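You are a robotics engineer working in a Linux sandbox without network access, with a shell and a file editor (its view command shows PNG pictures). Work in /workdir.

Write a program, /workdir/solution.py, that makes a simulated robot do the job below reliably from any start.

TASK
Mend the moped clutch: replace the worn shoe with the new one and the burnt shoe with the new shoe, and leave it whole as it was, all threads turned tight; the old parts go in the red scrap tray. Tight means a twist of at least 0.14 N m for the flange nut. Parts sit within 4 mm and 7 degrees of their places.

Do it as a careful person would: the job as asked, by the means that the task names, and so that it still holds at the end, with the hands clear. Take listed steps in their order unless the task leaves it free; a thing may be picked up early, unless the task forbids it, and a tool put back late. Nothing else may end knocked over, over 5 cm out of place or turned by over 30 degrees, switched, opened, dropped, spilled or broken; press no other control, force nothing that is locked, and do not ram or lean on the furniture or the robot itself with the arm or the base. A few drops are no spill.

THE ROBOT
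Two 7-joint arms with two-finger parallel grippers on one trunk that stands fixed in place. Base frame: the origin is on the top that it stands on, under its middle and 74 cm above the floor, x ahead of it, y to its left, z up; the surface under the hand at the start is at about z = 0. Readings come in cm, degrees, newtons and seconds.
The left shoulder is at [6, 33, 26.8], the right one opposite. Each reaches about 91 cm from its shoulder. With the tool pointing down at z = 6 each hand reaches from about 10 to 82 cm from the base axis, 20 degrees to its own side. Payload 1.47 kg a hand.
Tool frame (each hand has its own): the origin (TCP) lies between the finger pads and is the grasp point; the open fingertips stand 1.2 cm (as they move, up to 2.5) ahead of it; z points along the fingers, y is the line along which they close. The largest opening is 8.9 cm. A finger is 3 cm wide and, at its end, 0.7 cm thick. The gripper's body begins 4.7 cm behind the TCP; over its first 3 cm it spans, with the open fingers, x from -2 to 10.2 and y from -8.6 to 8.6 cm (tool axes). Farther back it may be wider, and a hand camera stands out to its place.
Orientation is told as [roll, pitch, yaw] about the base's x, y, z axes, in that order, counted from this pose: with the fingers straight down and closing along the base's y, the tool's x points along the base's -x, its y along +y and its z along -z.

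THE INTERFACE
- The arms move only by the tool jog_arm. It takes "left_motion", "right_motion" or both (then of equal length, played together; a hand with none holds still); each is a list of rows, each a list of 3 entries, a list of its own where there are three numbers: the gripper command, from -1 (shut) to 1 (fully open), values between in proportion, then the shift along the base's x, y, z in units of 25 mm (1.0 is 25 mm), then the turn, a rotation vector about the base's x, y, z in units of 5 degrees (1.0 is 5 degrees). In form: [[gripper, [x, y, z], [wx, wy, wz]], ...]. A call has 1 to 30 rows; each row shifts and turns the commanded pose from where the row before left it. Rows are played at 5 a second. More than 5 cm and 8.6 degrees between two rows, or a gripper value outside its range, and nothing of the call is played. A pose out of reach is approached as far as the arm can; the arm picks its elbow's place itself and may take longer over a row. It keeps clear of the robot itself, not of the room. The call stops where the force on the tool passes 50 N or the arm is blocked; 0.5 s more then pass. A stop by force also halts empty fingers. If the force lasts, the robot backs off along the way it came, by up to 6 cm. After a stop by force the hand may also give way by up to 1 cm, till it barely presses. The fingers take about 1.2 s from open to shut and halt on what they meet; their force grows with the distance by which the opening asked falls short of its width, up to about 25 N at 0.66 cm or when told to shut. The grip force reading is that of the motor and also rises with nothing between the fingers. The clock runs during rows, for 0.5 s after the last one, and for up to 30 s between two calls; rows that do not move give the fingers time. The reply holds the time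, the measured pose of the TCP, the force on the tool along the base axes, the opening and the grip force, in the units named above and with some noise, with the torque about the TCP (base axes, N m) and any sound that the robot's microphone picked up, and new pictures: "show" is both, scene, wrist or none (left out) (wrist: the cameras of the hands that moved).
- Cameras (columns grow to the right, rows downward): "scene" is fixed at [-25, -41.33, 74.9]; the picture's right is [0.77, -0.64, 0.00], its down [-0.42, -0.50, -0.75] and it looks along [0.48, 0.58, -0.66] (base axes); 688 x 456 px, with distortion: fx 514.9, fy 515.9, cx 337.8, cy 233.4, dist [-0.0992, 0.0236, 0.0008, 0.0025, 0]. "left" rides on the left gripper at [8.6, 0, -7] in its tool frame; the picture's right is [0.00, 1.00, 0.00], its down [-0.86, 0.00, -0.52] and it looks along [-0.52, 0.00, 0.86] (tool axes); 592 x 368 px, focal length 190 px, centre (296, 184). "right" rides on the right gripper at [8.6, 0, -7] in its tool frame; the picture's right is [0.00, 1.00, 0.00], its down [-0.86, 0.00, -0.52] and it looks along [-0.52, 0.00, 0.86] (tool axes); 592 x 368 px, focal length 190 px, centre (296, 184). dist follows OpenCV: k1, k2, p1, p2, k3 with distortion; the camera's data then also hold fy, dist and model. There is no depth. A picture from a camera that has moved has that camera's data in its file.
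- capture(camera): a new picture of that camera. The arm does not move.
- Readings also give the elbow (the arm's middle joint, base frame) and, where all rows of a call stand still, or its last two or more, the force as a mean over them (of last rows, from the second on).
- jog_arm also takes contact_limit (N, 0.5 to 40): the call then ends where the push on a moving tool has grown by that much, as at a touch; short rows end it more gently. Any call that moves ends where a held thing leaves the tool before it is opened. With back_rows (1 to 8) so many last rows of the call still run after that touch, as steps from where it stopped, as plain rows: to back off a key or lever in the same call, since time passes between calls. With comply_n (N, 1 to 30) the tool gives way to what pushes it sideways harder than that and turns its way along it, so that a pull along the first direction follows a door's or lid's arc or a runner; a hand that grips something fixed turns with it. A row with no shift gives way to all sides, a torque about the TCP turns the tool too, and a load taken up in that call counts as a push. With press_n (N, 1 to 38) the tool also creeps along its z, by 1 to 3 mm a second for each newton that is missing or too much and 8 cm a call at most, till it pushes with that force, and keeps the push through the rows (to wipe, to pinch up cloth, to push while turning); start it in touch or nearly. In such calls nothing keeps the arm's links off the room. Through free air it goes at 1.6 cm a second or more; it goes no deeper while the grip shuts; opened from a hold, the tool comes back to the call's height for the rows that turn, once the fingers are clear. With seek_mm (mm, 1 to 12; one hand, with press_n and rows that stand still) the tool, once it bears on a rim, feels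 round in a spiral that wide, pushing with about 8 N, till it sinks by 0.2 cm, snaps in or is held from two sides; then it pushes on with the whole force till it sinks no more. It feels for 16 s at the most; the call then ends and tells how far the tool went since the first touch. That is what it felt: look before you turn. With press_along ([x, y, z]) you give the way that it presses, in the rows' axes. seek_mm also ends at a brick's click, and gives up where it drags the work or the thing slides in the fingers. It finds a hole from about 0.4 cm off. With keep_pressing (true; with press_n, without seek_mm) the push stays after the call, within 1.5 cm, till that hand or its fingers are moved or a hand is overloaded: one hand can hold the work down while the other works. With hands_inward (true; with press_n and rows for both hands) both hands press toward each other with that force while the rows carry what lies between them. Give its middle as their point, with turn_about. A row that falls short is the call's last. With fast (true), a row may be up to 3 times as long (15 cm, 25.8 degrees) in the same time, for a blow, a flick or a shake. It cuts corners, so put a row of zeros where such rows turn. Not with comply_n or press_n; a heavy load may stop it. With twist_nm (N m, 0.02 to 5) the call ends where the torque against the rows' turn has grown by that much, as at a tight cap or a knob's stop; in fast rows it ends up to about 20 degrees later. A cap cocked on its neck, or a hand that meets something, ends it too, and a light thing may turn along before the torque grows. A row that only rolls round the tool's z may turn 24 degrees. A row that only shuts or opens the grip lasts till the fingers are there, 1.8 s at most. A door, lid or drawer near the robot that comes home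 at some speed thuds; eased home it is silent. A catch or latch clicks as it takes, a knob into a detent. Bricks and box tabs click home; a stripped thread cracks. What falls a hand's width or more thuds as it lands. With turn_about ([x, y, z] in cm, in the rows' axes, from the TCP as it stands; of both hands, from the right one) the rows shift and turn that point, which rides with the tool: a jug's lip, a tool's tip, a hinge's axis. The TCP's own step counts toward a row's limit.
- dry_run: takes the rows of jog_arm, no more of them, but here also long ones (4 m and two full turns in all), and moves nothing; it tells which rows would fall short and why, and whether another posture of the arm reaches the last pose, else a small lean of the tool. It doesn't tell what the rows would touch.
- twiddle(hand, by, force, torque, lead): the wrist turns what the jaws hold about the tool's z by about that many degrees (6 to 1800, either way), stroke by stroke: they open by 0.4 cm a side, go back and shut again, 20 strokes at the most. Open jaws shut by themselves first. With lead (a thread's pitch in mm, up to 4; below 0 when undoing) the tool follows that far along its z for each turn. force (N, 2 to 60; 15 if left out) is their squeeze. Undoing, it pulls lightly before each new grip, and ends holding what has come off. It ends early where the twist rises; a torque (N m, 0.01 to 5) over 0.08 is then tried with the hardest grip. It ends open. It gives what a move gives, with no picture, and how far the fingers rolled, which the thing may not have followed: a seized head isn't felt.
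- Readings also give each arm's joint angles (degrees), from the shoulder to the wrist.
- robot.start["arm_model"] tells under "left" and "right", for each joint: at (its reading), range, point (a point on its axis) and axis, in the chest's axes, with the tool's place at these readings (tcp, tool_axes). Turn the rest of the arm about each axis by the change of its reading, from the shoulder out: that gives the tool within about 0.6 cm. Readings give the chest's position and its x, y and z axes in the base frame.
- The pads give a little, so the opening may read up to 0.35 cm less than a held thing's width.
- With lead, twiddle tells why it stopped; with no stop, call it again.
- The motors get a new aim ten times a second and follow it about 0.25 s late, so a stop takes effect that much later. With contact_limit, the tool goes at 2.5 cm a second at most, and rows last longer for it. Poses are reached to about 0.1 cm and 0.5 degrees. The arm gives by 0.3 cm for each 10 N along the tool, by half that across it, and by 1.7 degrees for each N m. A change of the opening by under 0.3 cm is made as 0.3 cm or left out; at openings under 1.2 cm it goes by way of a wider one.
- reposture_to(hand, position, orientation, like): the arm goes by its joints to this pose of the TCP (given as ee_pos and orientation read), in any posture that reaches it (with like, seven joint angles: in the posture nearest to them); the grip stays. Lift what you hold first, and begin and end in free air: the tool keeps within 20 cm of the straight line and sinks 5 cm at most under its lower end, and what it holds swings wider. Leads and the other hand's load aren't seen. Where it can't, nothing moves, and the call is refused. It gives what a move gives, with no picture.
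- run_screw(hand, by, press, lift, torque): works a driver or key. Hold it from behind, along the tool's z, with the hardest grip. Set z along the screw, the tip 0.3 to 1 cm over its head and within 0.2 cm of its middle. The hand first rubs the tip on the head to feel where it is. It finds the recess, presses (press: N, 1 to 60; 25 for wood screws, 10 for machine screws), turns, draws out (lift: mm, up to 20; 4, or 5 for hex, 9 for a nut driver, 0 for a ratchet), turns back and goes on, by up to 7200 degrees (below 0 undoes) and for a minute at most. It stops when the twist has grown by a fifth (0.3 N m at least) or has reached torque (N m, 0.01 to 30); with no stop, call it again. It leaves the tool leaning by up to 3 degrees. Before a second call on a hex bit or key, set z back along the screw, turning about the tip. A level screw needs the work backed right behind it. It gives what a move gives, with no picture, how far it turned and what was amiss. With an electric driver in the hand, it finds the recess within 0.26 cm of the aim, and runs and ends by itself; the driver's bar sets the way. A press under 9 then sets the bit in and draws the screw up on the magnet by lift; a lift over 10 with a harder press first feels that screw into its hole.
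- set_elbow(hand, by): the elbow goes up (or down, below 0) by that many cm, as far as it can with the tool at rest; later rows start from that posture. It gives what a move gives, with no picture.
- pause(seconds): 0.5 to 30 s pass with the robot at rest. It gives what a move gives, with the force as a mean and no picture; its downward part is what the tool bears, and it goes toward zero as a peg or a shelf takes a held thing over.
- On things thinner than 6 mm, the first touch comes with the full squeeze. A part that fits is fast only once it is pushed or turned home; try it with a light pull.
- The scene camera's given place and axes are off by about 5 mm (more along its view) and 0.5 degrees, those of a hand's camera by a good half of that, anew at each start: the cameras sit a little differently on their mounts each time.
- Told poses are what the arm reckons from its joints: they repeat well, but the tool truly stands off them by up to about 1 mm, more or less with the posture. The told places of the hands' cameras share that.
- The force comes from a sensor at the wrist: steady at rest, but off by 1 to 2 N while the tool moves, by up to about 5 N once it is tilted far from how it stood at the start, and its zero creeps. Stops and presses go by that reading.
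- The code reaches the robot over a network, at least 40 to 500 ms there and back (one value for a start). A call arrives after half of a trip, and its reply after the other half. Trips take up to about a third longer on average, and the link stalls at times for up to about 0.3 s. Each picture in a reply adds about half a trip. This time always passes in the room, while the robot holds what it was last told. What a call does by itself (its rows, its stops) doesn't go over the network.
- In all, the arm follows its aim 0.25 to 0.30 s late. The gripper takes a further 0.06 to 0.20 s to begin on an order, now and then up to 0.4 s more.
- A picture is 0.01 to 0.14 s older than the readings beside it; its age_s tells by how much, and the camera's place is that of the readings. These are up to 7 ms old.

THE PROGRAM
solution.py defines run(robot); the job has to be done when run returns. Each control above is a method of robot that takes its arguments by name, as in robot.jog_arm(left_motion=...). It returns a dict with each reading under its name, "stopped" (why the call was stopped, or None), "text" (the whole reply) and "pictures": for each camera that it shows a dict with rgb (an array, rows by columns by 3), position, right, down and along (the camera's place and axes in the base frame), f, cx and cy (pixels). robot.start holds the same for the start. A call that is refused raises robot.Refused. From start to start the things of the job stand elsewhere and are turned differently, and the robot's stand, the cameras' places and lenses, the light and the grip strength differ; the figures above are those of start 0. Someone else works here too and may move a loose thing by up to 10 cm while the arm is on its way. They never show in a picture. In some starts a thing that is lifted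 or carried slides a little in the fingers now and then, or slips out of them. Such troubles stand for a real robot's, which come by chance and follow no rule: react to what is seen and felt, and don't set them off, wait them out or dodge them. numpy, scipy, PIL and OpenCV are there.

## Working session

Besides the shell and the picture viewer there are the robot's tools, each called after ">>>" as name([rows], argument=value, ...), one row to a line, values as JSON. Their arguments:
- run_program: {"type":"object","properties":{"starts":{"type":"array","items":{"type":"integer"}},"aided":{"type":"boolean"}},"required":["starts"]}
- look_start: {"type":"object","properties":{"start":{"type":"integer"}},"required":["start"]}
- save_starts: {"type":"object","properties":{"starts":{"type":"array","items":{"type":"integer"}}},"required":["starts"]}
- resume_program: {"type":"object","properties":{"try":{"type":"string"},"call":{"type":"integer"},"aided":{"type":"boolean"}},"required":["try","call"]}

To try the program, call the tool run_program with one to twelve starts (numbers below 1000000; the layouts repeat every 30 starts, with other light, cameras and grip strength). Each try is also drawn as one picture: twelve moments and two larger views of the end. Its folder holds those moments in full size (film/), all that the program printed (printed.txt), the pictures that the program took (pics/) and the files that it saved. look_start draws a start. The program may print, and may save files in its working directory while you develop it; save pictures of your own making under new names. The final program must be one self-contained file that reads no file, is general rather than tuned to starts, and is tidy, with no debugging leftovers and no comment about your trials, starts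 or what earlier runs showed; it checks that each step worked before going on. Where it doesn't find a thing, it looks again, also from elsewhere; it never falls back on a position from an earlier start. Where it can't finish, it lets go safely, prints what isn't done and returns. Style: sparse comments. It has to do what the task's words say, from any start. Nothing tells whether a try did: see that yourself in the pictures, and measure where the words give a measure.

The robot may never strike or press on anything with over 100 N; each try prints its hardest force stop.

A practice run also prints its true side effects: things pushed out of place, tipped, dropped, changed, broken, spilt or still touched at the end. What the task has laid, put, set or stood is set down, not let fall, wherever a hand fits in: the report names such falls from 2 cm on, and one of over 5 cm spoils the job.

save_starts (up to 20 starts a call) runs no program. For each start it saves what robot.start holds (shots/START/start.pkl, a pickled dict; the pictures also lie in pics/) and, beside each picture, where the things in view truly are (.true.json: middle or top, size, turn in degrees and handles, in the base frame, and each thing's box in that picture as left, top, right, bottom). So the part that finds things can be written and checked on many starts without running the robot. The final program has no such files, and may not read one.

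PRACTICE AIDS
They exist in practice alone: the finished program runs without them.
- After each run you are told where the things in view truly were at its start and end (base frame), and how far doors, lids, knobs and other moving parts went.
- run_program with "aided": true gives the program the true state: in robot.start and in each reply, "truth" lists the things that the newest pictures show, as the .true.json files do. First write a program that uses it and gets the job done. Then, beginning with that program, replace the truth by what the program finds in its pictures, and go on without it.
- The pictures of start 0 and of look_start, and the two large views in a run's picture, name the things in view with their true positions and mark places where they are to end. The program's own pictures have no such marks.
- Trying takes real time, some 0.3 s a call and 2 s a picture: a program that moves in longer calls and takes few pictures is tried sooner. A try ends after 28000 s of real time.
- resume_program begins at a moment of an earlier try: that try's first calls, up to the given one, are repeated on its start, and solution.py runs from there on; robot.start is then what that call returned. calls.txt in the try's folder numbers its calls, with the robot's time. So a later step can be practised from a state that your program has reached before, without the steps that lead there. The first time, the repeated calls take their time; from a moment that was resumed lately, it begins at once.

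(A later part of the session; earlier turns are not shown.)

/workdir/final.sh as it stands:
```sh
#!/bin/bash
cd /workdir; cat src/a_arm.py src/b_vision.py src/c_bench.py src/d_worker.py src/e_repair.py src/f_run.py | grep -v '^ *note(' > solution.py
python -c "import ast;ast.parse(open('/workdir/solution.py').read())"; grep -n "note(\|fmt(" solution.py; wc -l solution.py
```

>>> run_program(starts=[2,5,11,26], aided=true)

```text
start 2: the program ran to its end; ended at 564 s after 244 calls; force stops 0; side effects: none; picture: runs/077_start2/film.png
truly, at the start (base frame, cm): new shoe middle [30.5, 12.8, 1.4], turned -3.0 degrees; new shoe middle [32.7, -0.1, 1.4], turned 47.0 degrees; blue shoe spring middle [19.7, 5.7, 5.9], turned 175.0 degrees; clutch bell middle [19.5, 3.0, 6.1], turned -90.0 degrees; flange nut middle [19.5, 3.0, 9.3], turned -90.0 degrees; worn shoe middle [21.4, 2.8, 4.9], turned -90.0 degrees; burnt shoe middle [17.6, 3.2, 4.9], turned 90.0 degrees; red scrap tray top [20.5, -16.5, 0.4], turned -90.0 degrees; clutch leaflet middle [51.1, 3.1, 13.3], turned -93.0 degrees; red plug cap middle [31.4, 43.8, 3.4], turned -90.0 degrees; red scrap tray middle [20.5, -16.5, 1.3], turned -90.0 degrees; long head nut middle [26.0, 40.6, 2.1], turned -90.0 degrees; long head nut middle [26.0, 45.0, 2.1], turned -90.0 degrees; new spark plug middle [31.4, 51.6, 4.7], turned -90.0 degrees; long head nut middle [26.0, 49.4, 2.1], turned -90.0 degrees; wooden peg board middle [23.8, 47.2, 1.2], turned -90.0 degrees
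truly, at the end (base frame, cm): new shoe middle [30.5, 12.8, 1.4], turned -3.0 degrees; new shoe middle [32.7, -0.1, 1.4], turned 47.0 degrees; blue shoe spring middle [19.7, 5.7, 5.9], turned 175.0 degrees; blue shoe spring middle [19.3, 0.3, 5.9], turned 175.0 degrees; clutch bell middle [35.9, 29.9, 2.5], turned -147.0 degrees; flange nut middle [28.0, 24.0, 0.7], turned -90.0 degrees; worn shoe middle [21.4, 2.8, 4.9], turned -90.0 degrees; burnt shoe middle [17.6, 3.2, 4.9], turned 90.0 degrees; red scrap tray top [20.5, -16.5, 0.4], turned -90.0 degrees; red plug cap middle [31.4, 43.8, 3.4], turned -90.0 degrees; long head nut middle [26.0, 40.6, 2.1], turned -90.0 degrees; long head nut middle [26.0, 45.0, 2.1], turned -90.0 degrees; new spark plug middle [31.4, 51.6, 4.7], turned -90.0 degrees; wooden peg board middle [23.8, 47.2, 1.2], turned -90.0 degrees; hollow dowel middle [15.6, 40.6, 1.6], turned -90.0 degrees; clutch leaflet middle [51.1, 3.1, 13.3], turned -93.0 degrees
loaded True last resorts 0
0 [-138, 22, 152, 159, -16, 42, 10] m=1 -> [57, 13, -2, 119, 0, 49, -2] z13 calls 7
1 [-170, 25, 164, 155, -9, 49, -64] m=1 -> [52, 11, 2, 118, -1, 51, -70] z14 calls 6
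2 [126, 13, -58, 121, 14, 53, 59] m=0 -> [74, 7, -3, 121, 1, 52, 69] z15 calls 5
3 [-138, 16, 140, 141, -13, 52, 23] m=1 -> [54, 13, 1, 111, 0, 57, 13] z17 calls 7
4 [-141, 26, 164, 157, -10, 48, 89] m=1 -> [53, 10, 2, 117, 0, 53, 82] z15 calls 7
5 [-81, -15, 157, 119, 8, 48, 16] m=1 -> [77, -12, 2, 134, 1, 58, 21] z20 calls 6
6 [168, 20, -117, 135, 21, 56, -79] m=1 -> [56, 13, -1, 111, 0, 57, -62] z17 calls 7
7 [-10, -28, 54, 151, 29, 50, 40] m=0 -> [42, -17, 2, 152, 1, 45, 62] z13 calls 5
8 [175, -53, -91, 113, -55, 75, 39] m=1 -> [68, -15, -2, 138, 0, 57, 2] z20 calls 6
9 [-156, 21, 153, 153, -13, 47, 6] m=1 -> [50, 12, 6, 118, -2, 50, -3] z13 calls 7
10 [-16, 30, 98, 135, -37, 56, 46] m=1 -> [75, 12, 3, 118, -1, 50, 18] z14 calls 7
11 [28, -20, -20, 156, -10, 43, 43] m=0 -> [9, -19, 1, 157, 0, 42, 36] z11 calls 3
13 [-152, 16, 159, 142, -7, 52, -55] m=1 -> [53, 13, 2, 111, -1, 57, -60] z17 calls 7

start 5: the program ran to its end; ended at 592 s after 238 calls; force stops 0; side effects: none; picture: runs/077_start5/film.png
truly, at the start (base frame, cm): new shoe middle [38.3, 28.9, 1.4], turned 106.0 degrees; new shoe middle [22.0, 27.8, 1.4], turned 61.0 degrees; blue shoe spring middle [24.7, 5.7, 5.9], turned 175.0 degrees; blue shoe spring middle [24.3, 0.3, 5.9], turned 175.0 degrees; clutch bell middle [24.5, 3.0, 6.1], turned -90.0 degrees; flange nut middle [24.5, 3.0, 9.3], turned -90.0 degrees; worn shoe middle [26.4, 2.8, 4.9], turned -90.0 degrees; burnt shoe middle [22.6, 3.2, 4.9], turned 90.0 degrees; red scrap tray top [25.5, -16.5, 0.4], turned -90.0 degrees; red plug cap middle [36.4, 43.8, 3.4], turned -90.0 degrees; clutch leaflet middle [53.9, -3.8, 13.3], turned -87.0 degrees; new spark plug middle [36.4, 51.6, 4.7], turned -90.0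 degrees; long head nut middle [31.0, 40.6, 2.1], turned -90.0 degrees; long head nut middle [31.0, 45.0, 2.1], turned -90.0 degrees; long head nut middle [31.0, 49.4, 2.1], turned -90.0 degrees; red scrap tray middle [25.5, -16.5, 1.3], turned -90.0 degrees
truly, at the end (base frame, cm): new shoe middle [38.3, 28.9, 1.4], turned 106.0 degrees; new shoe middle [22.0, 27.8, 1.4], turned 61.0 degrees; blue shoe spring middle [24.7, 5.7, 5.9], turned 175.0 degrees; blue shoe spring middle [24.3, 0.3, 5.9], turned 175.0 degrees; clutch bell middle [10.1, 10.1, 2.5], turned -159.0 degrees; flange nut middle [26.0, 16.0, 0.7], turned -60.0 degrees; worn shoe middle [26.4, 2.8, 4.9], turned -90.0 degrees; burnt shoe middle [22.6, 3.2, 4.9], turned 90.0 degrees; red scrap tray top [25.5, -16.5, 0.4], turned -90.0 degrees; red scrap tray middle [25.5, -16.5, 1.3], turned -90.0 degrees; long head nut middle [31.0, 40.6, 2.1], turned -90.0 degrees
loaded True last resorts 0
0 [-110, 41, 105, 133, -44, 68, 4] m=1 -> [48, 13, 2, 111, 0, 57, -30] z17 calls 7
1 [-59, 14, 135, 136, -12, 55, -46] m=1 -> [74, 12, 1, 110, 0, 58, -55] z18 calls 7
2 [175, -28, -103, 118, -32, 60, 100] m=1 -> [67, -12, 2, 141, 0, 51, 77] z16 calls 6
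3 [-114, 22, 160, 148, -9, 53, -13] m=1 -> [48, 13, 2, 111, 0, 56, -21] z16 calls 7
4 [4, -23, 14, 153, 7, 50, -65] m=0 -> [10, -23, 8, 153, 4, 49, -63] z15 calls 3
5 [-92, -17, 170, 116, 4, 47, 70] m=1 -> [78, -12, 2, 134, 1, 57, 72] z20 calls 6
6 [159, 12, -159, 145, 6, 46, 5] m=1 -> [49, 12, 1, 118, 0, 51, 10] z14 calls 7
8 [175, -67, -92, 112, -69, 79, -7] m=1 -> [61, -15, 1, 138, 0, 57, -50] z20 calls 6
9 [-30, -27, 46, 145, 23, 56, -92] m=0 -> [18, -18, 0, 146, 0, 53, -74] z17 calls 4
10 [-137, 26, 162, 163, -12, 43, -41] m=1 -> [48, 13, 2, 118, 0, 49, -50] z13 calls 7
11 [133, 22, -53, 120, 23, 48, 10] m=0 -> [82, 12, 0, 120, 0, 47, 27] z12 calls 5
12 [-157, 8, 160, 140, -4, 48, 81] m=1 -> [49, 11, 1, 108, 0, 61, 78] z20 calls 7
13 [-94, 64, 116, 144, -54, 83, -2] m=1 -> [48, 13, 2, 110, 0, 57, -48] z17 calls 7

start 11: the program ran to its end; ended at 542 s after 250 calls; force stops 0; side effects: none; picture: runs/077_start11/film.png
truly, at the start (base frame, cm): new shoe middle [12.2, 8.5, 1.4], turned 8.0 degrees; new shoe middle [34.4, 17.1, 1.4], turned 73.0 degrees; blue shoe spring middle [29.7, -4.3, 5.9], turned 175.0 degrees; blue shoe spring middle [29.3, -9.7, 5.9], turned 175.0 degrees; clutch bell middle [29.5, -7.0, 6.1], turned -90.0 degrees; flange nut middle [29.5, -7.0, 9.3], turned -90.0 degrees; worn shoe middle [31.4, -7.2, 4.9], turned -90.0 degrees; burnt shoe middle [27.6, -6.8, 4.9], turned 90.0 degrees; red scrap tray top [30.5, -26.5, 0.4], turned -90.0 degrees; clutch leaflet middle [55.8, 3.7, 13.3], turned -87.0 degrees; red scrap tray middle [30.5, -26.5, 1.3], turned -90.0 degrees; long head nut middle [36.0, 30.6, 2.1], turned -90.0 degrees; thick washer middle [30.8, 30.6, 2.1], turned -90.0 degrees; red plug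 cap middle [41.4, 33.8, 3.4], turned -90.0 degrees; hollow dowel middle [25.6, 30.6, 1.6], turned -90.0 degrees; long head nut middle [36.0, 35.0, 2.1], turned -90.0 degrees
truly, at the end (base frame, cm): new shoe middle [12.2, 8.5, 1.4], turned 8.0 degrees; new shoe middle [34.5, 17.1, 1.4], turned 73.0 degrees; blue shoe spring middle [29.7, -4.3, 5.9], turned 175.0 degrees; blue shoe spring middle [29.3, -9.7, 5.9], turned 175.0 degrees; clutch bell middle [13.8, -10.0, 2.5], turned -176.0 degrees; flange nut middle [36.1, 6.0, 0.7], turned -90.0 degrees; worn shoe middle [31.4, -7.2, 4.9], turned -90.0 degrees; burnt shoe middle [27.6, -6.8, 4.9], turned 90.0 degrees; red scrap tray top [30.5, -26.5, 0.4], turned -90.0 degrees; red scrap tray middle [30.5, -26.5, 1.3], turned -90.0 degrees
loaded True last resorts 0
1 [-55, 63, 121, 153, -51, 78, -5] m=1 -> [44, 10, 1, 116, -1, 54, -48] z16 calls 7
2 [-99, -9, 169, 116, 2, 55, -7] m=1 -> [71, -13, -1, 141, 0, 52, -5] z17 calls 6
3 [-53, 40, 111, 146, -44, 60, 34] m=1 -> [43, 10, 2, 117, 0, 53, 0] z16 calls 7
dropped
5 [124, 22, -55, 115, 22, 54, 59] m=0 -> [74, 13, -1, 115, 0, 52, 75] z14 calls 5
7 [-1, -25, 50, 146, 24, 53, 44] m=0 -> [47, -16, 4, 148, 1, 48, 63] z15 calls 5
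8 [2, 26, 73, 116, -29, 59, -63] m=1 -> [66, 13, 2, 111, 0, 56, -83] z17 calls 7
9 [114, -44, -46, 153, -33, 66, 62] m=0 -> [63, -31, 2, 155, 1, 57, 32] z18 calls 4
10 [164, 15, -136, 143, 14, 49, 9] m=1 -> [49, 14, 1, 112, 0, 55, 20] z16 calls 7
11 [115, 21, -45, 118, 20, 48, -54] m=0 -> [71, 13, 2, 119, 0, 48, -40] z12 calls 4
12 [-92, 36, 133, 151, -31, 59, 94] m=1 -> [47, 14, 3, 112, -1, 55, 70] z16 calls 7

start 26: the program ran to its end; ended at 536 s after 239 calls; force stops 0; side effects: none; picture: runs/077_start26/film.png
truly, at the start (base frame, cm): new shoe middle [18.8, 40.4, 1.4], turned -138.0 degrees; new shoe middle [33.7, 33.2, 1.4], turned -18.0 degrees; blue shoe spring middle [24.7, 15.7, 5.9], turned 175.0 degrees; blue shoe spring middle [24.3, 10.3, 5.9], turned 175.0 degrees; clutch bell middle [24.5, 13.0, 6.1], turned -90.0 degrees; flange nut middle [24.5, 13.0, 9.3], turned -90.0 degrees; worn shoe middle [26.4, 12.8, 4.9], turned -90.0 degrees; burnt shoe middle [22.6, 13.2, 4.9], turned 90.0 degrees; red scrap tray top [25.5, -6.5, 0.4], turned -90.0 degrees; red plug cap middle [36.4, 53.8, 3.4], turned -90.0 degrees; new spark plug middle [36.4, 61.6, 4.7], turned -90.0 degrees; long head nut middle [31.0, 55.0, 2.1], turned -90.0 degrees; long head nut middle [31.0, 50.6, 2.1], turned -90.0 degrees; clutch leaflet middle [52.8, 22.3, 13.3], turned -86.0 degrees; long head nut middle [31.0, 59.4, 2.1], turned -90.0 degrees; thick washer middle [25.8, 55.0, 2.1], turned -90.0 degrees
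truly, at the end (base frame, cm): new shoe middle [18.8, 40.4, 1.4], turned -138.0 degrees; new shoe middle [33.7, 33.2, 1.4], turned -18.0 degrees; blue shoe spring middle [24.7, 15.7, 5.9], turned 175.0 degrees; blue shoe spring middle [24.3, 10.3, 5.9], turned 175.0 degrees; clutch bell middle [23.3, -18.8, 3.8], turned -110.0 degrees; flange nut middle [28.0, 26.0, 0.7], turned -60.0 degrees; worn shoe middle [26.4, 12.8, 4.9], turned -90.0 degrees; burnt shoe middle [22.6, 13.2, 4.9], turned 90.0 degrees; red scrap tray top [25.5, -6.5, 0.4], turned -90.0 degrees; red scrap tray middle [25.5, -6.5, 1.3], turned -90.0 degrees
loaded True last resorts 0
0 [-94, 17, 148, 144, -12, 51, -45] m=1 -> [52, 10, 2, 117, 0, 53, -54] z16 calls 7
1 [76, -16, -11, 146, -4, 50, -73] m=0 -> [64, -16, 1, 146, 1, 50, -77] z15 calls 3
2 [-108, -22, 158, 109, 10, 51, 32] m=1 -> [50, -16, 2, 145, 1, 51, 38] z16 calls 6
3 [8, -31, 49, 150, 28, 55, 52] m=0 -> [56, -22, 2, 150, 1, 52, 74] z16 calls 4
4 [-83, 12, 124, 138, -13, 50, -65] m=1 -> [43, 11, 2, 117, 0, 52, -75] z15 calls 7
5 [175, -56, -93, 120, -61, 72, -45] m=1 -> [68, -12, 0, 148, 0, 43, -86] z12 calls 7
6 [4, -24, -23, 151, -12, 52, -53] m=0 -> [-18, -24, 0, 153, 0, 51, -62] z16 calls 3
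7 [17, -8, 58, 138, 9, 46, 34] m=0 -> [73, -4, 2, 138, 0, 46, 41] z13 calls 5
8 [173, -20, -114, 122, -24, 52, 10] m=1 -> [54, -16, 1, 146, 0, 50, -8] z16 calls 6
9 [-168, 32, 146, 162, -23, 49, 7] m=1 -> [40, 11, 6, 117, -1, 52, -10] z15 calls 6
10 [-74, 8, 116, 142, -11, 42, 52] m=1 -> [43, 11, 2, 117, 0, 52, 43] z15 calls 7
11 [-41, -12, 120, 118, 12, 57, -95] m=1 -> [81, -11, 2, 134, 0, 58, -86] z20 calls 6
12 [154, 30, -167, 154, 8, 57, 65] m=1 -> [41, 13, -1, 100, 0, 67, 72] z23 calls 7
13 [-35, 39, 112, 142, -41, 62, 43] m=1 -> [70, 10, 2, 116, -1, 53, 11] z16 calls 7
```

```bash
cd /workdir && tail -12 runs/077_start26/log.txt | cut -c1-220; tail -8 runs/077_start26/calls.txt; ./final.sh; python lint.py; df -h /workdir | tail -1
```

```text
[226 518]    at (17.29 -1.92 15.63 y118.8 t-0.2,0.2) [-35.  39. 112. 142. -41.  62.  43.]
[226 518] #### drill 13 [-35, 39, 112, 142, -41, 62, 43] True
[227 519]    elbow -3.79 [-28.  51. 109. 140. -51.  71.  51.] [27.39 38.88 46.6 ]
[227 519]    straighten True (17.28 -1.96 15.62 y118.8 t-0.1,0.2) [-28.  51. 109. 140. -51.  71.  51.] (21.37 -14.57 15.62 y118.7 t0.0,0.0)
[228 519]    path 9 15 13 11 10 10 12 14 15 16
[229 522]    at (21.40 -14.57 15.60 y118.8 t-0.2,0.2) [  2.  48.  86. 113. -51.  72.  46.]
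[230 523]    reposture [ 19.  39.  65. 113. -38.  72.  37.] [  7.  29.  73. 115. -32.  60.  34.] None
[231 524]    reposture [ 29.  23.  49. 115. -21.  60.  26.] [ 22.  17.  54. 116. -16.  55.  23.] None
[232 526]    reposture [ 47.  15.  27. 116.  -8.  55.  17.] [ 46.  12.  28. 116.  -7.  54.  16.] None
[233 527]    reposture [ 72.  12.   0. 116.   0.  54.  11.] [ 70.  10.   2. 116.  -1.  53.  11.] None
[234 527]    path 13 15 13 11 10 10 10 10 10 10 10 10 9 10
[235 528]    STOP stopped in row 4 (left hand): the held thing left the tool; the comman [25.2, -13.16, 10.39] 0.0
232 525.6 s reposture_to
233 526.9 s reposture_to
234 527.3 s dry_run
235 528.5 s jog_arm
236 530.3 s jog_arm
237 532.1 s jog_arm
238 533.7 s jog_arm
239 535.5 s jog_arm
1826 solution.py
comment 181 # the elbow is at its end stop
comment 214 # moving the aim part of the way to the reading works off a steady error without hunting
comment 373 # the mat serves as a colour reference
comment 702 # one of them bears a printed label
comment 740 # it slides through the fingers along its arc
comment 1031 # the shoulder unwinds on the way there only if the elbow hangs out
comment 1261 # from a wide opening the fingertips would dig into the mat
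comment 1429 # the force reading wanders while the tool leans far
unused local spot score
unused def run
/dev/vda        252G   22G   61G  27% /
```

```bash
cd /workdir && cp solution.py old/final_4.py && rm -rf old/src_v12 && cp -r src old/src_v12 && diff old/final_3.py old/final_4.py
```

```text
194a195,204
>     def upright(self, T):
>         """The angles of joints 1, 2, 3, 5 and 7 at T with the elbow upright."""
>         reach, bearing = self.bearing(T @ WRIST)
>         return [self.sense * bearing, 2 * reach - T[2, 3] - 72, 0, 0, self.roll(T)]
> 
>     def mirrored(self, T):
>         """Whether the elbow, swung up at T, may leave joints 1 and 3 half a turn from their upright angles."""
>         _, second, third = self.reading('joint angles')[:3]
>         return abs(third) > 60 and np.sign(second) * self.upright(T)[1] < 12
> 
237a248,251
>     def shift_elbow(self, by):
>         with suppress(self.robot.Refused):
>             self.call('set_elbow', hand=self.hand, by=by)
> 
243,244c257
<                 with suppress(self.robot.Refused):
<                     self.call('set_elbow', hand=self.hand, by=20)
---
>                 self.shift_elbow(20)
279,282c292,294
<         reach, bearing = self.bearing(goal @ WRIST)
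<         joints, upright = [0, 1, 2, 4, 6], [self.sense * bearing, 2 * reach - goal[2, 3] - 72, 0, 0, self.roll(goal)]
<         for stages in range(1 if self.wrist_flipped else int(self.swivel / 25) + 1, 0, -1):
<             if self.swivel > most * stages:
---
>         joints, at_once = [0, 1, 2, 4, 6], self.wrist_flipped or self.mirrored(goal)
>         for stages in range(1 if at_once else int(self.swivel / 25) + 1, 0, -1):
>             if self.swivel > most * stages and not at_once:
286c298
<             like[joints] += (upright - like[joints]) / stages
---
>             like[joints] += (self.upright(goal) - like[joints]) / stages
1019,1021c1031,1038
<         easy = arm.over(arm.aim, arm.z, np.clip(arm.roll(arm.aim), -130, 130), 24)
<         lift = self.floor.lift(easy[None], Route(arm, self.floor, self.load, easy).points, np.array([9]), 3.3)[0]
<         easy = raised(easy, max(lift + 2, 0))
---
>         if arm.mirrored(arm.aim):  # the shoulder unwinds on the way there only if the elbow hangs out
>             arm.shift_elbow(min(47 - arm.reading('elbow')[2], -1))
>         (reach, bearing), turn = arm.bearing(arm.aim), 180 + np.clip(arm.roll(arm.aim), -130, 130)
>         stations = itertools.product([max(reach, 24), *range(24, 60, 2)], [bearing, *range(-85, 1, 5)])
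>         places = arm.fold(np.array([(*station, turn, 0, 0, 0, arm.z) for station in stations]))
>         lifts = self.floor.lift(places, Route(arm, self.floor, self.load, arm.aim).points, np.full(len(places), 9), 3.3)
>         easy = min(map(raised, places, np.maximum(lifts + 2, 0)),
>                    key=lambda T: norm(difference(arm.aim, T)[0]) + arm.strain(T) + 99 * arm.mirrored(T))
1023c1040
<             if arm.swivel < 120 and self.glide(easy):
---
>             if not arm.wrist_flipped and self.glide(easy) and not arm.mirrored(easy):
1045a1063,1064
>         if self.floor and arm.swivel > 40:
>             self.straighten()
1108c1127
<         area = (max(x - reach, BENCH[0]), min(x + reach, BENCH[1]), max(y - reach, BENCH[2]), min(y + reach, BENCH[3]))
---
>         area = np.r_[np.clip([x - reach, x + reach], *BENCH[:2]), np.clip([y - reach, y + reach], *BENCH[2:])]
1800c1819
<         except (Mishap, robot.Refused) as reason:
---
>         except Exception as reason:
```

>>> run_program(starts=[530,531,532,533,534,535,536,537,538,539])

```text
start 530: the program ran to its end; ended at 997 s after 415 calls; force stops 0; side effects: none; picture: runs/078_start530/film.png
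truly, at the start (base frame, cm): new shoe middle [30.3, 5.7, 1.4], turned -39.0 degrees; new shoe middle [3.8, 21.6, 1.4], turned 169.0 degrees; blue shoe spring middle [19.7, 5.7, 5.9], turned 175.0 degrees; blue shoe spring middle [19.3, 0.3, 5.9], turned 175.0 degrees; clutch bell middle [19.5, 3.0, 6.1], turned -90.0 degrees; flange nut middle [19.5, 3.0, 9.3], turned -90.0 degrees; worn shoe middle [21.4, 2.8, 4.9], turned -90.0 degrees; burnt shoe middle [17.6, 3.2, 4.9], turned 90.0 degrees; red scrap tray top [20.5, -16.5, 0.4], turned -90.0 degrees; clutch leaflet middle [50.1, -6.6, 13.3], turned -93.0 degrees; red scrap tray middle [20.5, -16.5, 1.3], turned -90.0 degrees; red plug cap middle [31.4, 43.8, 3.4], turned -90.0 degrees; long head nut middle [26.0, 40.6, 2.1], turned -90.0 degrees; thick washer middle [20.8, 40.6, 2.1], turned -90.0 degrees
truly, at the end (base frame, cm): new shoe middle [21.5, 2.8, 4.9], turned -91.0 degrees; new shoe middle [17.6, 3.1, 4.9], turned 91.0 degrees; blue shoe spring middle [19.7, 5.6, 5.9], turned 176.0 degrees; blue shoe spring middle [19.4, 0.2, 5.9], turned 175.0 degrees; clutch bell middle [19.5, 3.0, 6.1], turned -90.0 degrees; flange nut middle [19.5, 3.0, 9.3], turned -96.0 degrees; worn shoe middle [24.9, -17.3, 1.8], turned 90.0 degrees; burnt shoe middle [18.3, -16.3, 1.8], turned 90.0 degrees; red scrap tray top [20.5, -16.5, 0.4], turned -90.0 degrees; red scrap tray middle [20.5, -16.5, 1.3], turned -90.0 degrees; clutch leaflet middle [50.1, -6.6, 13.3], turned -93.0 degrees; thick washer middle [20.8, 40.6, 2.1], turned -90.0 degrees; hollow dowel middle [15.6, 40.6, 1.6], turned -90.0 degrees; long head nut middle [26.0, 40.6, 2.1], turned -90.0 degrees
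The clutch has both new shoes, its nut is tight, and the old shoes are in the tray.

start 531: the program ran to its end; ended at 871 s after 368 calls; force stops 0; side effects: none; picture: runs/078_start531/film.png
truly, at the start (base frame, cm): new shoe middle [22.3, 22.7, 1.4], turned 45.0 degrees; new shoe middle [31.6, 3.4, 1.4], turned 173.0 degrees; blue shoe spring middle [19.7, 0.7, 5.9], turned 175.0 degrees; blue shoe spring middle [19.3, -4.7, 5.9], turned 175.0 degrees; clutch bell middle [19.5, -2.0, 6.1], turned -90.0 degrees; flange nut middle [19.5, -2.0, 9.3], turned -90.0 degrees; worn shoe middle [21.4, -2.2, 4.9], turned -90.0 degrees; burnt shoe middle [17.6, -1.8, 4.9], turned 90.0 degrees; red scrap tray top [20.5, -21.5, 0.4], turned -90.0 degrees; clutch leaflet middle [51.6, -9.5, 13.3], turned -87.0 degrees; red scrap tray middle [20.5, -21.5, 1.3], turned -90.0 degrees; red plug cap middle [31.4, 38.8, 3.4], turned -90.0 degrees; long head nut middle [26.0, 35.6, 2.1], turned -90.0 degrees
truly, at the end (base frame, cm): new shoe middle [21.5, -2.1, 4.9], turned -90.0 degrees; new shoe middle [17.6, -1.9, 4.9], turned 90.0 degrees; blue shoe spring middle [19.7, 0.7, 5.9], turned 176.0 degrees; blue shoe spring middle [19.2, -4.7, 5.9], turned 176.0 degrees; clutch bell middle [19.5, -2.0, 6.1], turned -89.0 degrees; flange nut middle [19.5, -2.0, 9.3], turned -96.0 degrees; worn shoe middle [25.4, -20.7, 1.8], turned 135.0 degrees; burnt shoe middle [18.9, -22.5, 1.8], turned 152.0 degrees; red scrap tray top [20.5, -21.5, 0.4], turned -90.0 degrees; red scrap tray middle [20.5, -21.5, 1.3], turned -90.0 degrees; clutch leaflet middle [51.6, -9.5, 13.3], turned -87.0 degrees; thick washer middle [20.8, 35.6, 2.1], turned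 -90.0 degrees; hollow dowel middle [15.6, 35.6, 1.6], turned -90.0 degrees
The clutch has both new shoes, its nut is tight, and the old shoes are in the tray.

start 532: the program ran to its end; ended at 963 s after 401 calls; force stops 0; side effects: none; picture: runs/078_start532/film.png
truly, at the start (base frame, cm): new shoe middle [2.8, 16.5, 1.4], turned 171.0 degrees; new shoe middle [24.3, 18.4, 1.4], turned 25.0 degrees; clutch bell middle [14.5, 3.0, 6.1], turned -90.0 degrees; flange nut middle [14.5, 3.0, 9.3], turned -90.0 degrees; clutch leaflet middle [44.7, -6.2, 13.3], turned -82.0 degrees; red plug cap middle [26.4, 43.8, 3.4], turned -90.0 degrees; long head nut middle [21.0, 40.6, 2.1], turned -90.0 degrees; long head nut middle [21.0, 45.0, 2.1], turned -90.0 degrees; new spark plug middle [26.4, 51.6, 4.7], turned -90.0 degrees; thick washer middle [15.8, 40.6, 2.1], turned -90.0 degrees; red scrap tray middle [15.5, -16.5, 1.3], turned -90.0 degrees; long head nut middle [21.0, 49.4, 2.1], turned -90.0 degrees; thick washer middle [15.8, 45.0, 2.1], turned -90.0 degrees; wooden peg board middle [18.8, 47.2, 1.2], turned -90.0 degrees; hollow dowel middle [10.6, 40.6, 1.6], turned -90.0 degrees; thick washer middle [15.8, 49.4, 2.1], turned -90.0 degrees
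truly, at the end (base frame, cm): new shoe middle [12.6, 3.1, 4.9], turned 91.0 degrees; new shoe middle [16.4, 2.8, 4.9], turned -90.0 degrees; blue shoe spring middle [14.6, 5.6, 5.9], turned 175.0 degrees; blue shoe spring middle [14.3, 0.2, 5.9], turned 176.0 degrees; clutch bell middle [14.5, 3.0, 6.1], turned -90.0 degrees; flange nut middle [14.5, 3.0, 9.3], turned -95.0 degrees; worn shoe middle [19.7, -15.8, 1.8], turned 135.0 degrees; burnt shoe middle [9.9, -16.7, 1.8], turned -61.0 degrees; red scrap tray top [15.5, -16.5, 0.4], turned -90.0 degrees; red scrap tray middle [15.5, -16.5, 1.3], turned -90.0 degrees; clutch leaflet middle [44.7, -6.2, 13.3], turned -82.0 degrees; thick washer middle [15.8, 40.6, 2.1], turned -90.0 degrees; hollow dowel middle [10.6, 40.6, 1.6], turned -90.0 degrees; long head nut middle [21.0, 40.6, 2.1], turned -90.0 degrees
The clutch has both new shoes, its nut is tight, and the old shoes are in the tray.

start 533: the program ran to its end; ended at 893 s after 349 calls; force stops 0; side effects: none; picture: runs/078_start533/film.png
truly, at the start (base frame, cm): new shoe middle [41.1, 26.2, 1.4], turned -91.0 degrees; blue shoe spring middle [29.7, 5.7, 5.9], turned 175.0 degrees; blue shoe spring middle [29.3, 0.3, 5.9], turned 175.0 degrees; clutch bell middle [29.5, 3.0, 6.1], turned -90.0 degrees; flange nut middle [29.5, 3.0, 9.3], turned -90.0 degrees; worn shoe middle [31.4, 2.8, 4.9], turned -90.0 degrees; burnt shoe middle [27.6, 3.2, 4.9], turned 90.0 degrees; red scrap tray top [30.5, -16.5, 0.4], turned -90.0 degrees; red scrap tray middle [30.5, -16.5, 1.3], turned -90.0 degrees; clutch leaflet middle [59.7, 2.9, 13.3], turned -88.0 degrees; long head nut middle [36.0, 40.6, 2.1], turned -90.0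 degrees; thick washer middle [30.8, 40.6, 2.1], turned -90.0 degrees; red plug cap middle [41.4, 43.8, 3.4], turned -90.0 degrees; hollow dowel middle [25.6, 40.6, 1.6], turned -90.0 degrees; long head nut middle [36.0, 45.0, 2.1], turned -90.0 degrees
truly, at the end (base frame, cm): new shoe middle [27.6, 3.1, 4.9], turned 91.0 degrees; new shoe middle [31.5, 2.9, 4.9], turned -90.0 degrees; blue shoe spring middle [29.7, 5.7, 5.9], turned 176.0 degrees; blue shoe spring middle [29.4, 0.2, 5.9], turned 176.0 degrees; clutch bell middle [29.5, 3.0, 6.1], turned -90.0 degrees; flange nut middle [29.5, 3.0, 9.3], turned -97.0 degrees; worn shoe middle [34.8, -17.2, 1.8], turned 90.0 degrees; burnt shoe middle [28.9, -16.2, 1.8], turned 90.0 degrees; red scrap tray top [30.5, -16.5, 0.4], turned -90.0 degrees; red scrap tray middle [30.5, -16.5, 1.3], turned -90.0 degrees; clutch leaflet middle [59.7, 2.9, 13.3], turned -88.0 degrees; thick washer middle [30.8, 40.6, 2.1], turned -90.0 degrees; hollow dowel middle [25.6, 40.6, 1.6], turned -90.0 degrees; long head nut middle [36.0, 40.6, 2.1], turned -90.0 degrees
The clutch has both new shoes, its nut is tight, and the old shoes are in the tray.

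start 534: the program ran to its end; ended at 984 s after 363 calls; force stops 0; side effects: none; picture: runs/078_start534/film.png
truly, at the start (base frame, cm): new shoe middle [13.0, 21.6, 1.4], turned -172.0 degrees; new shoe middle [30.2, 21.2, 1.4], turned -130.0 degrees; blue shoe spring middle [19.7, 10.7, 5.9], turned 175.0 degrees; clutch bell middle [19.5, 8.0, 6.1], turned -90.0 degrees; flange nut middle [19.5, 8.0, 9.3], turned -90.0 degrees; worn shoe middle [21.4, 7.8, 4.9], turned -90.0 degrees; burnt shoe middle [17.5, 8.2, 4.9], turned 90.0 degrees; red scrap tray top [20.5, -11.5, 0.4], turned -90.0 degrees; clutch leaflet middle [50.5, 8.6, 13.3], turned -89.0 degrees; red plug cap middle [31.4, 48.8, 3.4], turned -90.0 degrees; new spark plug middle [31.4, 56.6, 4.7], turned -90.0 degrees; long head nut middle [26.0, 45.6, 2.1], turned -90.0 degrees; long head nut middle [26.0, 50.0, 2.1], turned -90.0 degrees; long head nut middle [26.0, 54.4, 2.1], turned -90.0 degrees; thick washer middle [20.8, 45.6, 2.1], turned -90.0 degrees; thick washer middle [20.8, 50.0, 2.1], turned -90.0 degrees
truly, at the end (base frame, cm): new shoe middle [17.6, 8.2, 4.9], turned 90.0 degrees; new shoe middle [21.4, 7.9, 4.9], turned -89.0 degrees; blue shoe spring middle [19.7, 10.7, 5.9], turned 175.0 degrees; blue shoe spring middle [19.3, 5.3, 5.9], turned 175.0 degrees; clutch bell middle [19.5, 8.0, 6.1], turned -89.0 degrees; flange nut middle [19.5, 8.0, 9.3], turned -96.0 degrees; worn shoe middle [25.3, -10.2, 1.8], turned 90.0 degrees; burnt shoe middle [18.8, -11.7, 1.8], turned 137.0 degrees; red scrap tray top [20.5, -11.5, 0.4], turned -90.0 degrees; red scrap tray middle [20.5, -11.5, 1.3], turned -90.0 degrees; clutch leaflet middle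 [50.5, 8.6, 13.3], turned -89.0 degrees; thick washer middle [20.8, 45.6, 2.1], turned -90.0 degrees; hollow dowel middle [15.6, 45.6, 1.6], turned -90.0 degrees; long head nut middle [26.0, 45.6, 2.1], turned -90.0 degrees
The clutch has both new shoes, its nut is tight, and the old shoes are in the tray.

start 535: the program ran to its end; ended at 830 s after 350 calls; force stops 0; side effects: none; picture: runs/078_start535/film.png
truly, at the start (base frame, cm): new shoe middle [17.9, 19.1, 1.4], turned -27.0 degrees; new shoe middle [32.2, 18.0, 1.4], turned 102.0 degrees; blue shoe spring middle [29.7, -4.3, 5.9], turned 175.0 degrees; blue shoe spring middle [29.3, -9.7, 5.9], turned 175.0 degrees; clutch bell middle [29.5, -7.0, 6.1], turned -90.0 degrees; flange nut middle [29.5, -7.0, 9.3], turned -90.0 degrees; worn shoe middle [31.4, -7.2, 4.9], turned -90.0 degrees; burnt shoe middle [27.6, -6.8, 4.9], turned 90.0 degrees; red scrap tray top [30.5, -26.5, 0.4], turned -90.0 degrees; red scrap tray middle [30.5, -26.5, 1.3], turned -90.0 degrees; clutch leaflet middle [56.8, -0.1, 13.3], turned -91.0 degrees; long head nut middle [36.0, 30.6, 2.1], turned -90.0 degrees; red plug cap middle [41.4, 33.8, 3.4], turned -90.0 degrees; thick washer middle [30.8, 30.6, 2.1], turned -90.0 degrees
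truly, at the end (base frame, cm): new shoe middle [31.5, -7.2, 4.9], turned -90.0 degrees; new shoe middle [27.6, -6.9, 4.9], turned 91.0 degrees; blue shoe spring middle [29.8, -4.4, 5.9], turned 175.0 degrees; blue shoe spring middle [29.3, -9.8, 5.9], turned 175.0 degrees; clutch bell middle [29.5, -7.0, 6.1], turned -90.0 degrees; flange nut middle [29.5, -7.0, 9.3], turned -97.0 degrees; worn shoe middle [34.9, -27.3, 1.8], turned 90.0 degrees; burnt shoe middle [28.9, -26.2, 1.8], turned 90.0 degrees; red scrap tray top [30.5, -26.5, 0.4], turned -90.0 degrees; red scrap tray middle [30.5, -26.5, 1.3], turned -90.0 degrees; clutch leaflet middle [56.8, -0.1, 13.3], turned -91.0 degrees; hollow dowel middle [25.6, 30.6, 1.6], turned -90.0 degrees
The clutch has both new shoes, its nut is tight, and the old shoes are in the tray.

start 536: the program ran to its end; ended at 918 s after 352 calls; force stops 0; side effects: none; picture: runs/078_start536/film.png
truly, at the start (base frame, cm): new shoe middle [18.8, 40.4, 1.4], turned -138.0 degrees; new shoe middle [33.7, 33.2, 1.4], turned -18.0 degrees; blue shoe spring middle [24.7, 15.7, 5.9], turned 175.0 degrees; blue shoe spring middle [24.3, 10.3, 5.9], turned 175.0 degrees; clutch bell middle [24.5, 13.0, 6.1], turned -90.0 degrees; flange nut middle [24.5, 13.0, 9.3], turned -90.0 degrees; worn shoe middle [26.4, 12.8, 4.9], turned -90.0 degrees; burnt shoe middle [22.5, 13.2, 4.9], turned 90.0 degrees; red scrap tray top [25.5, -6.5, 0.4], turned -90.0 degrees; red plug cap middle [36.4, 53.8, 3.4], turned -90.0 degrees; new spark plug middle [36.4, 61.6, 4.7], turned -90.0 degrees; long head nut middle [31.0, 50.6, 2.1], turned -90.0 degrees; clutch leaflet middle [52.8, 22.3, 13.3], turned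 -86.0 degrees; long head nut middle [31.0, 55.0, 2.1], turned -90.0 degrees; long head nut middle [31.0, 59.4, 2.1], turned -90.0 degrees; thick washer middle [25.8, 50.6, 2.1], turned -90.0 degrees
truly, at the end (base frame, cm): new shoe middle [22.6, 13.1, 4.9], turned 91.0 degrees; new shoe middle [26.5, 12.8, 4.9], turned -90.0 degrees; blue shoe spring middle [24.7, 15.7, 5.9], turned 176.0 degrees; blue shoe spring middle [24.3, 10.2, 5.9], turned 176.0 degrees; clutch bell middle [24.5, 13.0, 6.1], turned -90.0 degrees; flange nut middle [24.5, 13.0, 9.3], turned -95.0 degrees; worn shoe middle [29.7, -7.2, 1.8], turned 90.0 degrees; burnt shoe middle [23.5, -6.3, 1.8], turned 106.0 degrees; red scrap tray top [25.5, -6.5, 0.4], turned -90.0 degrees; red scrap tray middle [25.5, -6.5, 1.3], turned -90.0 degrees; clutch leaflet middle [52.8, 22.3, 13.3], turned -86.0 degrees; thick washer middle [25.8, 50.6, 2.1], turned -90.0 degrees; hollow dowel middle [20.6, 50.6, 1.6], turned -90.0 degrees; long head nut middle [31.0, 50.6, 2.1], turned -90.0 degrees
The clutch has both new shoes, its nut is tight, and the old shoes are in the tray.

start 537: the program ran to its end; ended at 881 s after 453 calls; force stops 0; side effects: none; picture: runs/078_start537/film.png
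truly, at the start (base frame, cm): new shoe middle [25.2, -1.8, 1.4], turned 154.0 degrees; new shoe middle [12.3, 21.4, 1.4], turned 68.0 degrees; blue shoe spring middle [14.3, 0.3, 5.9], turned 175.0 degrees; clutch bell middle [14.5, 3.0, 6.1], turned -90.0 degrees; flange nut middle [14.5, 3.0, 9.3], turned -90.0 degrees; worn shoe middle [16.4, 2.8, 4.9], turned -90.0 degrees; burnt shoe middle [12.6, 3.2, 4.9], turned 90.0 degrees; clutch leaflet middle [43.6, 2.9, 13.3], turned -86.0 degrees; red scrap tray middle [15.5, -16.5, 1.3], turned -90.0 degrees; red plug cap middle [26.4, 43.8, 3.4], turned -90.0 degrees; long head nut middle [21.0, 40.6, 2.1], turned -90.0 degrees
truly, at the end (base frame, cm): new shoe middle [25.2, -1.7, 1.4], turned 154.0 degrees; new shoe middle [22.2, 9.1, 1.9], turned -27.0 degrees; blue shoe spring middle [25.6, 19.8, 0.5], turned -66.0 degrees; blue shoe spring middle [34.0, -26.0, 0.5], turned 175.0 degrees; clutch bell middle [37.9, 34.0, 2.5], turned -90.0 degrees; flange nut middle [24.0, 14.0, 0.7], turned -30.0 degrees; worn shoe middle [20.8, -16.9, 1.8], turned -76.0 degrees; burnt shoe middle [12.6, 3.2, 4.9], turned 90.0 degrees; red scrap tray top [15.5, -16.7, 0.4], turned -90.0 degrees; clutch leaflet middle [43.6, 2.9, 13.3], turned -86.0 degrees; red scrap tray middle [15.5, -16.7, 1.3], turned -90.0 degrees; long head nut middle [21.0, 40.6, 2.1], turned -90.0 degrees; thick washer middle [15.8, 40.6, 2.1], turned -90.0 degrees; red plug cap middle [26.4, 43.8, 3.4], turned -90.0 degrees; hollow dowel middle [10.6, 40.6, 1.6], turned -90.0 degrees; long head nut middle [21.0, 45.0, 2.1], turned -90.0 degrees
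Stopped because there is no place for the new shoe. Not done: fitting a new shoe for the worn shoe; scrapping the burnt shoe; fitting a new shoe for the burnt shoe; hooking a spring on; hooking a spring on; putting the bell on; tightening the nut.

start 538: the program ran to its end; ended at 870 s after 339 calls; force stops 0; side effects: none; picture: runs/078_start538/film.png
truly, at the start (base frame, cm): new shoe middle [8.3, 15.0, 1.4], turned 17.0 degrees; new shoe middle [33.4, 16.8, 1.4], turned -49.0 degrees; blue shoe spring middle [29.7, 5.7, 5.9], turned 175.0 degrees; blue shoe spring middle [29.3, 0.3, 5.9], turned 175.0 degrees; clutch bell middle [29.5, 3.0, 6.1], turned -90.0 degrees; flange nut middle [29.5, 3.0, 9.3], turned -90.0 degrees; worn shoe middle [31.4, 2.8, 4.9], turned -90.0 degrees; burnt shoe middle [27.6, 3.2, 4.9], turned 90.0 degrees; red scrap tray top [30.5, -16.5, 0.4], turned -90.0 degrees; long head nut middle [36.0, 40.6, 2.1], turned -90.0 degrees; red plug cap middle [41.4, 43.8, 3.4], turned -90.0 degrees; thick washer middle [30.8, 40.6, 2.1], turned -90.0 degrees; long head nut middle [36.0, 45.0, 2.1], turned -90.0 degrees; red scrap tray middle [30.5, -16.5, 1.3], turned -90.0 degrees; hollow dowel middle [25.6, 40.6, 1.6], turned -90.0 degrees; thick washer middle [30.8, 45.0, 2.1], turned -90.0 degrees
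truly, at the end (base frame, cm): new shoe middle [27.6, 3.1, 4.9], turned 91.0 degrees; new shoe middle [31.4, 2.9, 4.9], turned -90.0 degrees; blue shoe spring middle [29.8, 5.7, 5.9], turned 177.0 degrees; blue shoe spring middle [29.3, 0.3, 5.9], turned 177.0 degrees; clutch bell middle [29.5, 3.0, 6.1], turned -90.0 degrees; flange nut middle [29.5, 3.0, 9.3], turned -98.0 degrees; worn shoe middle [35.3, -16.2, 1.8], turned 90.0 degrees; burnt shoe middle [28.3, -16.3, 1.8], turned 90.0 degrees; red scrap tray top [30.5, -16.5, 0.4], turned -90.0 degrees; red scrap tray middle [30.5, -16.5, 1.3], turned -90.0 degrees; clutch leaflet middle [61.7, 2.2, 13.3], turned -93.0 degrees; thick washer middle [30.8, 40.6, 2.1], turned -90.0 degrees; hollow dowel middle [25.6, 40.6, 1.6], turned -90.0 degrees; long head nut middle [36.0, 40.6, 2.1], turned -90.0 degrees
The clutch has both new shoes, its nut is tight, and the old shoes are in the tray.

start 539: the program ran to its end; ended at 1153 s after 412 calls; force stops 0; side effects: none; picture: runs/078_start539/film.png
truly, at the start (base frame, cm): new shoe middle [24.6, 17.5, 1.4], turned 12.0 degrees; new shoe middle [38.0, 16.3, 1.4], turned -99.0 degrees; blue shoe spring middle [29.7, 5.7, 5.9], turned 175.0 degrees; blue shoe spring middle [29.3, 0.3, 5.9], turned 175.0 degrees; clutch bell middle [29.5, 3.0, 6.1], turned -90.0 degrees; flange nut middle [29.5, 3.0, 9.3], turned -90.0 degrees; worn shoe middle [31.4, 2.8, 4.9], turned -90.0 degrees; burnt shoe middle [27.6, 3.2, 4.9], turned 90.0 degrees; red scrap tray top [30.5, -16.5, 0.4], turned -90.0 degrees; clutch leaflet middle [58.6, 11.0, 13.3], turned -83.0 degrees; red scrap tray middle [30.5, -16.5, 1.3], turned -90.0 degrees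; long head nut middle [36.0, 40.6, 2.1], turned -90.0 degrees; red plug cap middle [41.4, 43.8, 3.4], turned -90.0 degrees; thick washer middle [30.8, 40.6, 2.1], turned -90.0 degrees; long head nut middle [36.0, 45.0, 2.1], turned -90.0 degrees; hollow dowel middle [25.6, 40.6, 1.6], turned -90.0 degrees
truly, at the end (base frame, cm): new shoe middle [31.4, 2.9, 4.9], turned -90.0 degrees; new shoe middle [27.5, 3.2, 4.9], turned 90.0 degrees; blue shoe spring middle [29.7, 5.7, 5.9], turned 175.0 degrees; blue shoe spring middle [29.2, 0.2, 5.9], turned 176.0 degrees; clutch bell middle [29.5, 3.0, 6.1], turned -89.0 degrees; flange nut middle [29.5, 3.0, 9.3], turned -96.0 degrees; worn shoe middle [34.8, -17.4, 1.8], turned 90.0 degrees; burnt shoe middle [28.8, -16.2, 1.8], turned 90.0 degrees; red scrap tray top [30.5, -16.5, 0.4], turned -90.0 degrees; red scrap tray middle [30.5, -16.5, 1.3], turned -90.0 degrees; clutch leaflet middle [58.6, 11.0, 13.3], turned -83.0 degrees; thick washer middle [30.8, 40.6, 2.1], turned -90.0 degrees; hollow dowel middle [25.6, 40.6, 1.6], turned -90.0 degrees; long head nut middle [36.0, 40.6, 2.1], turned -90.0 degrees
The clutch has both new shoes, its nut is tight, and the old shoes are in the tray.
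```

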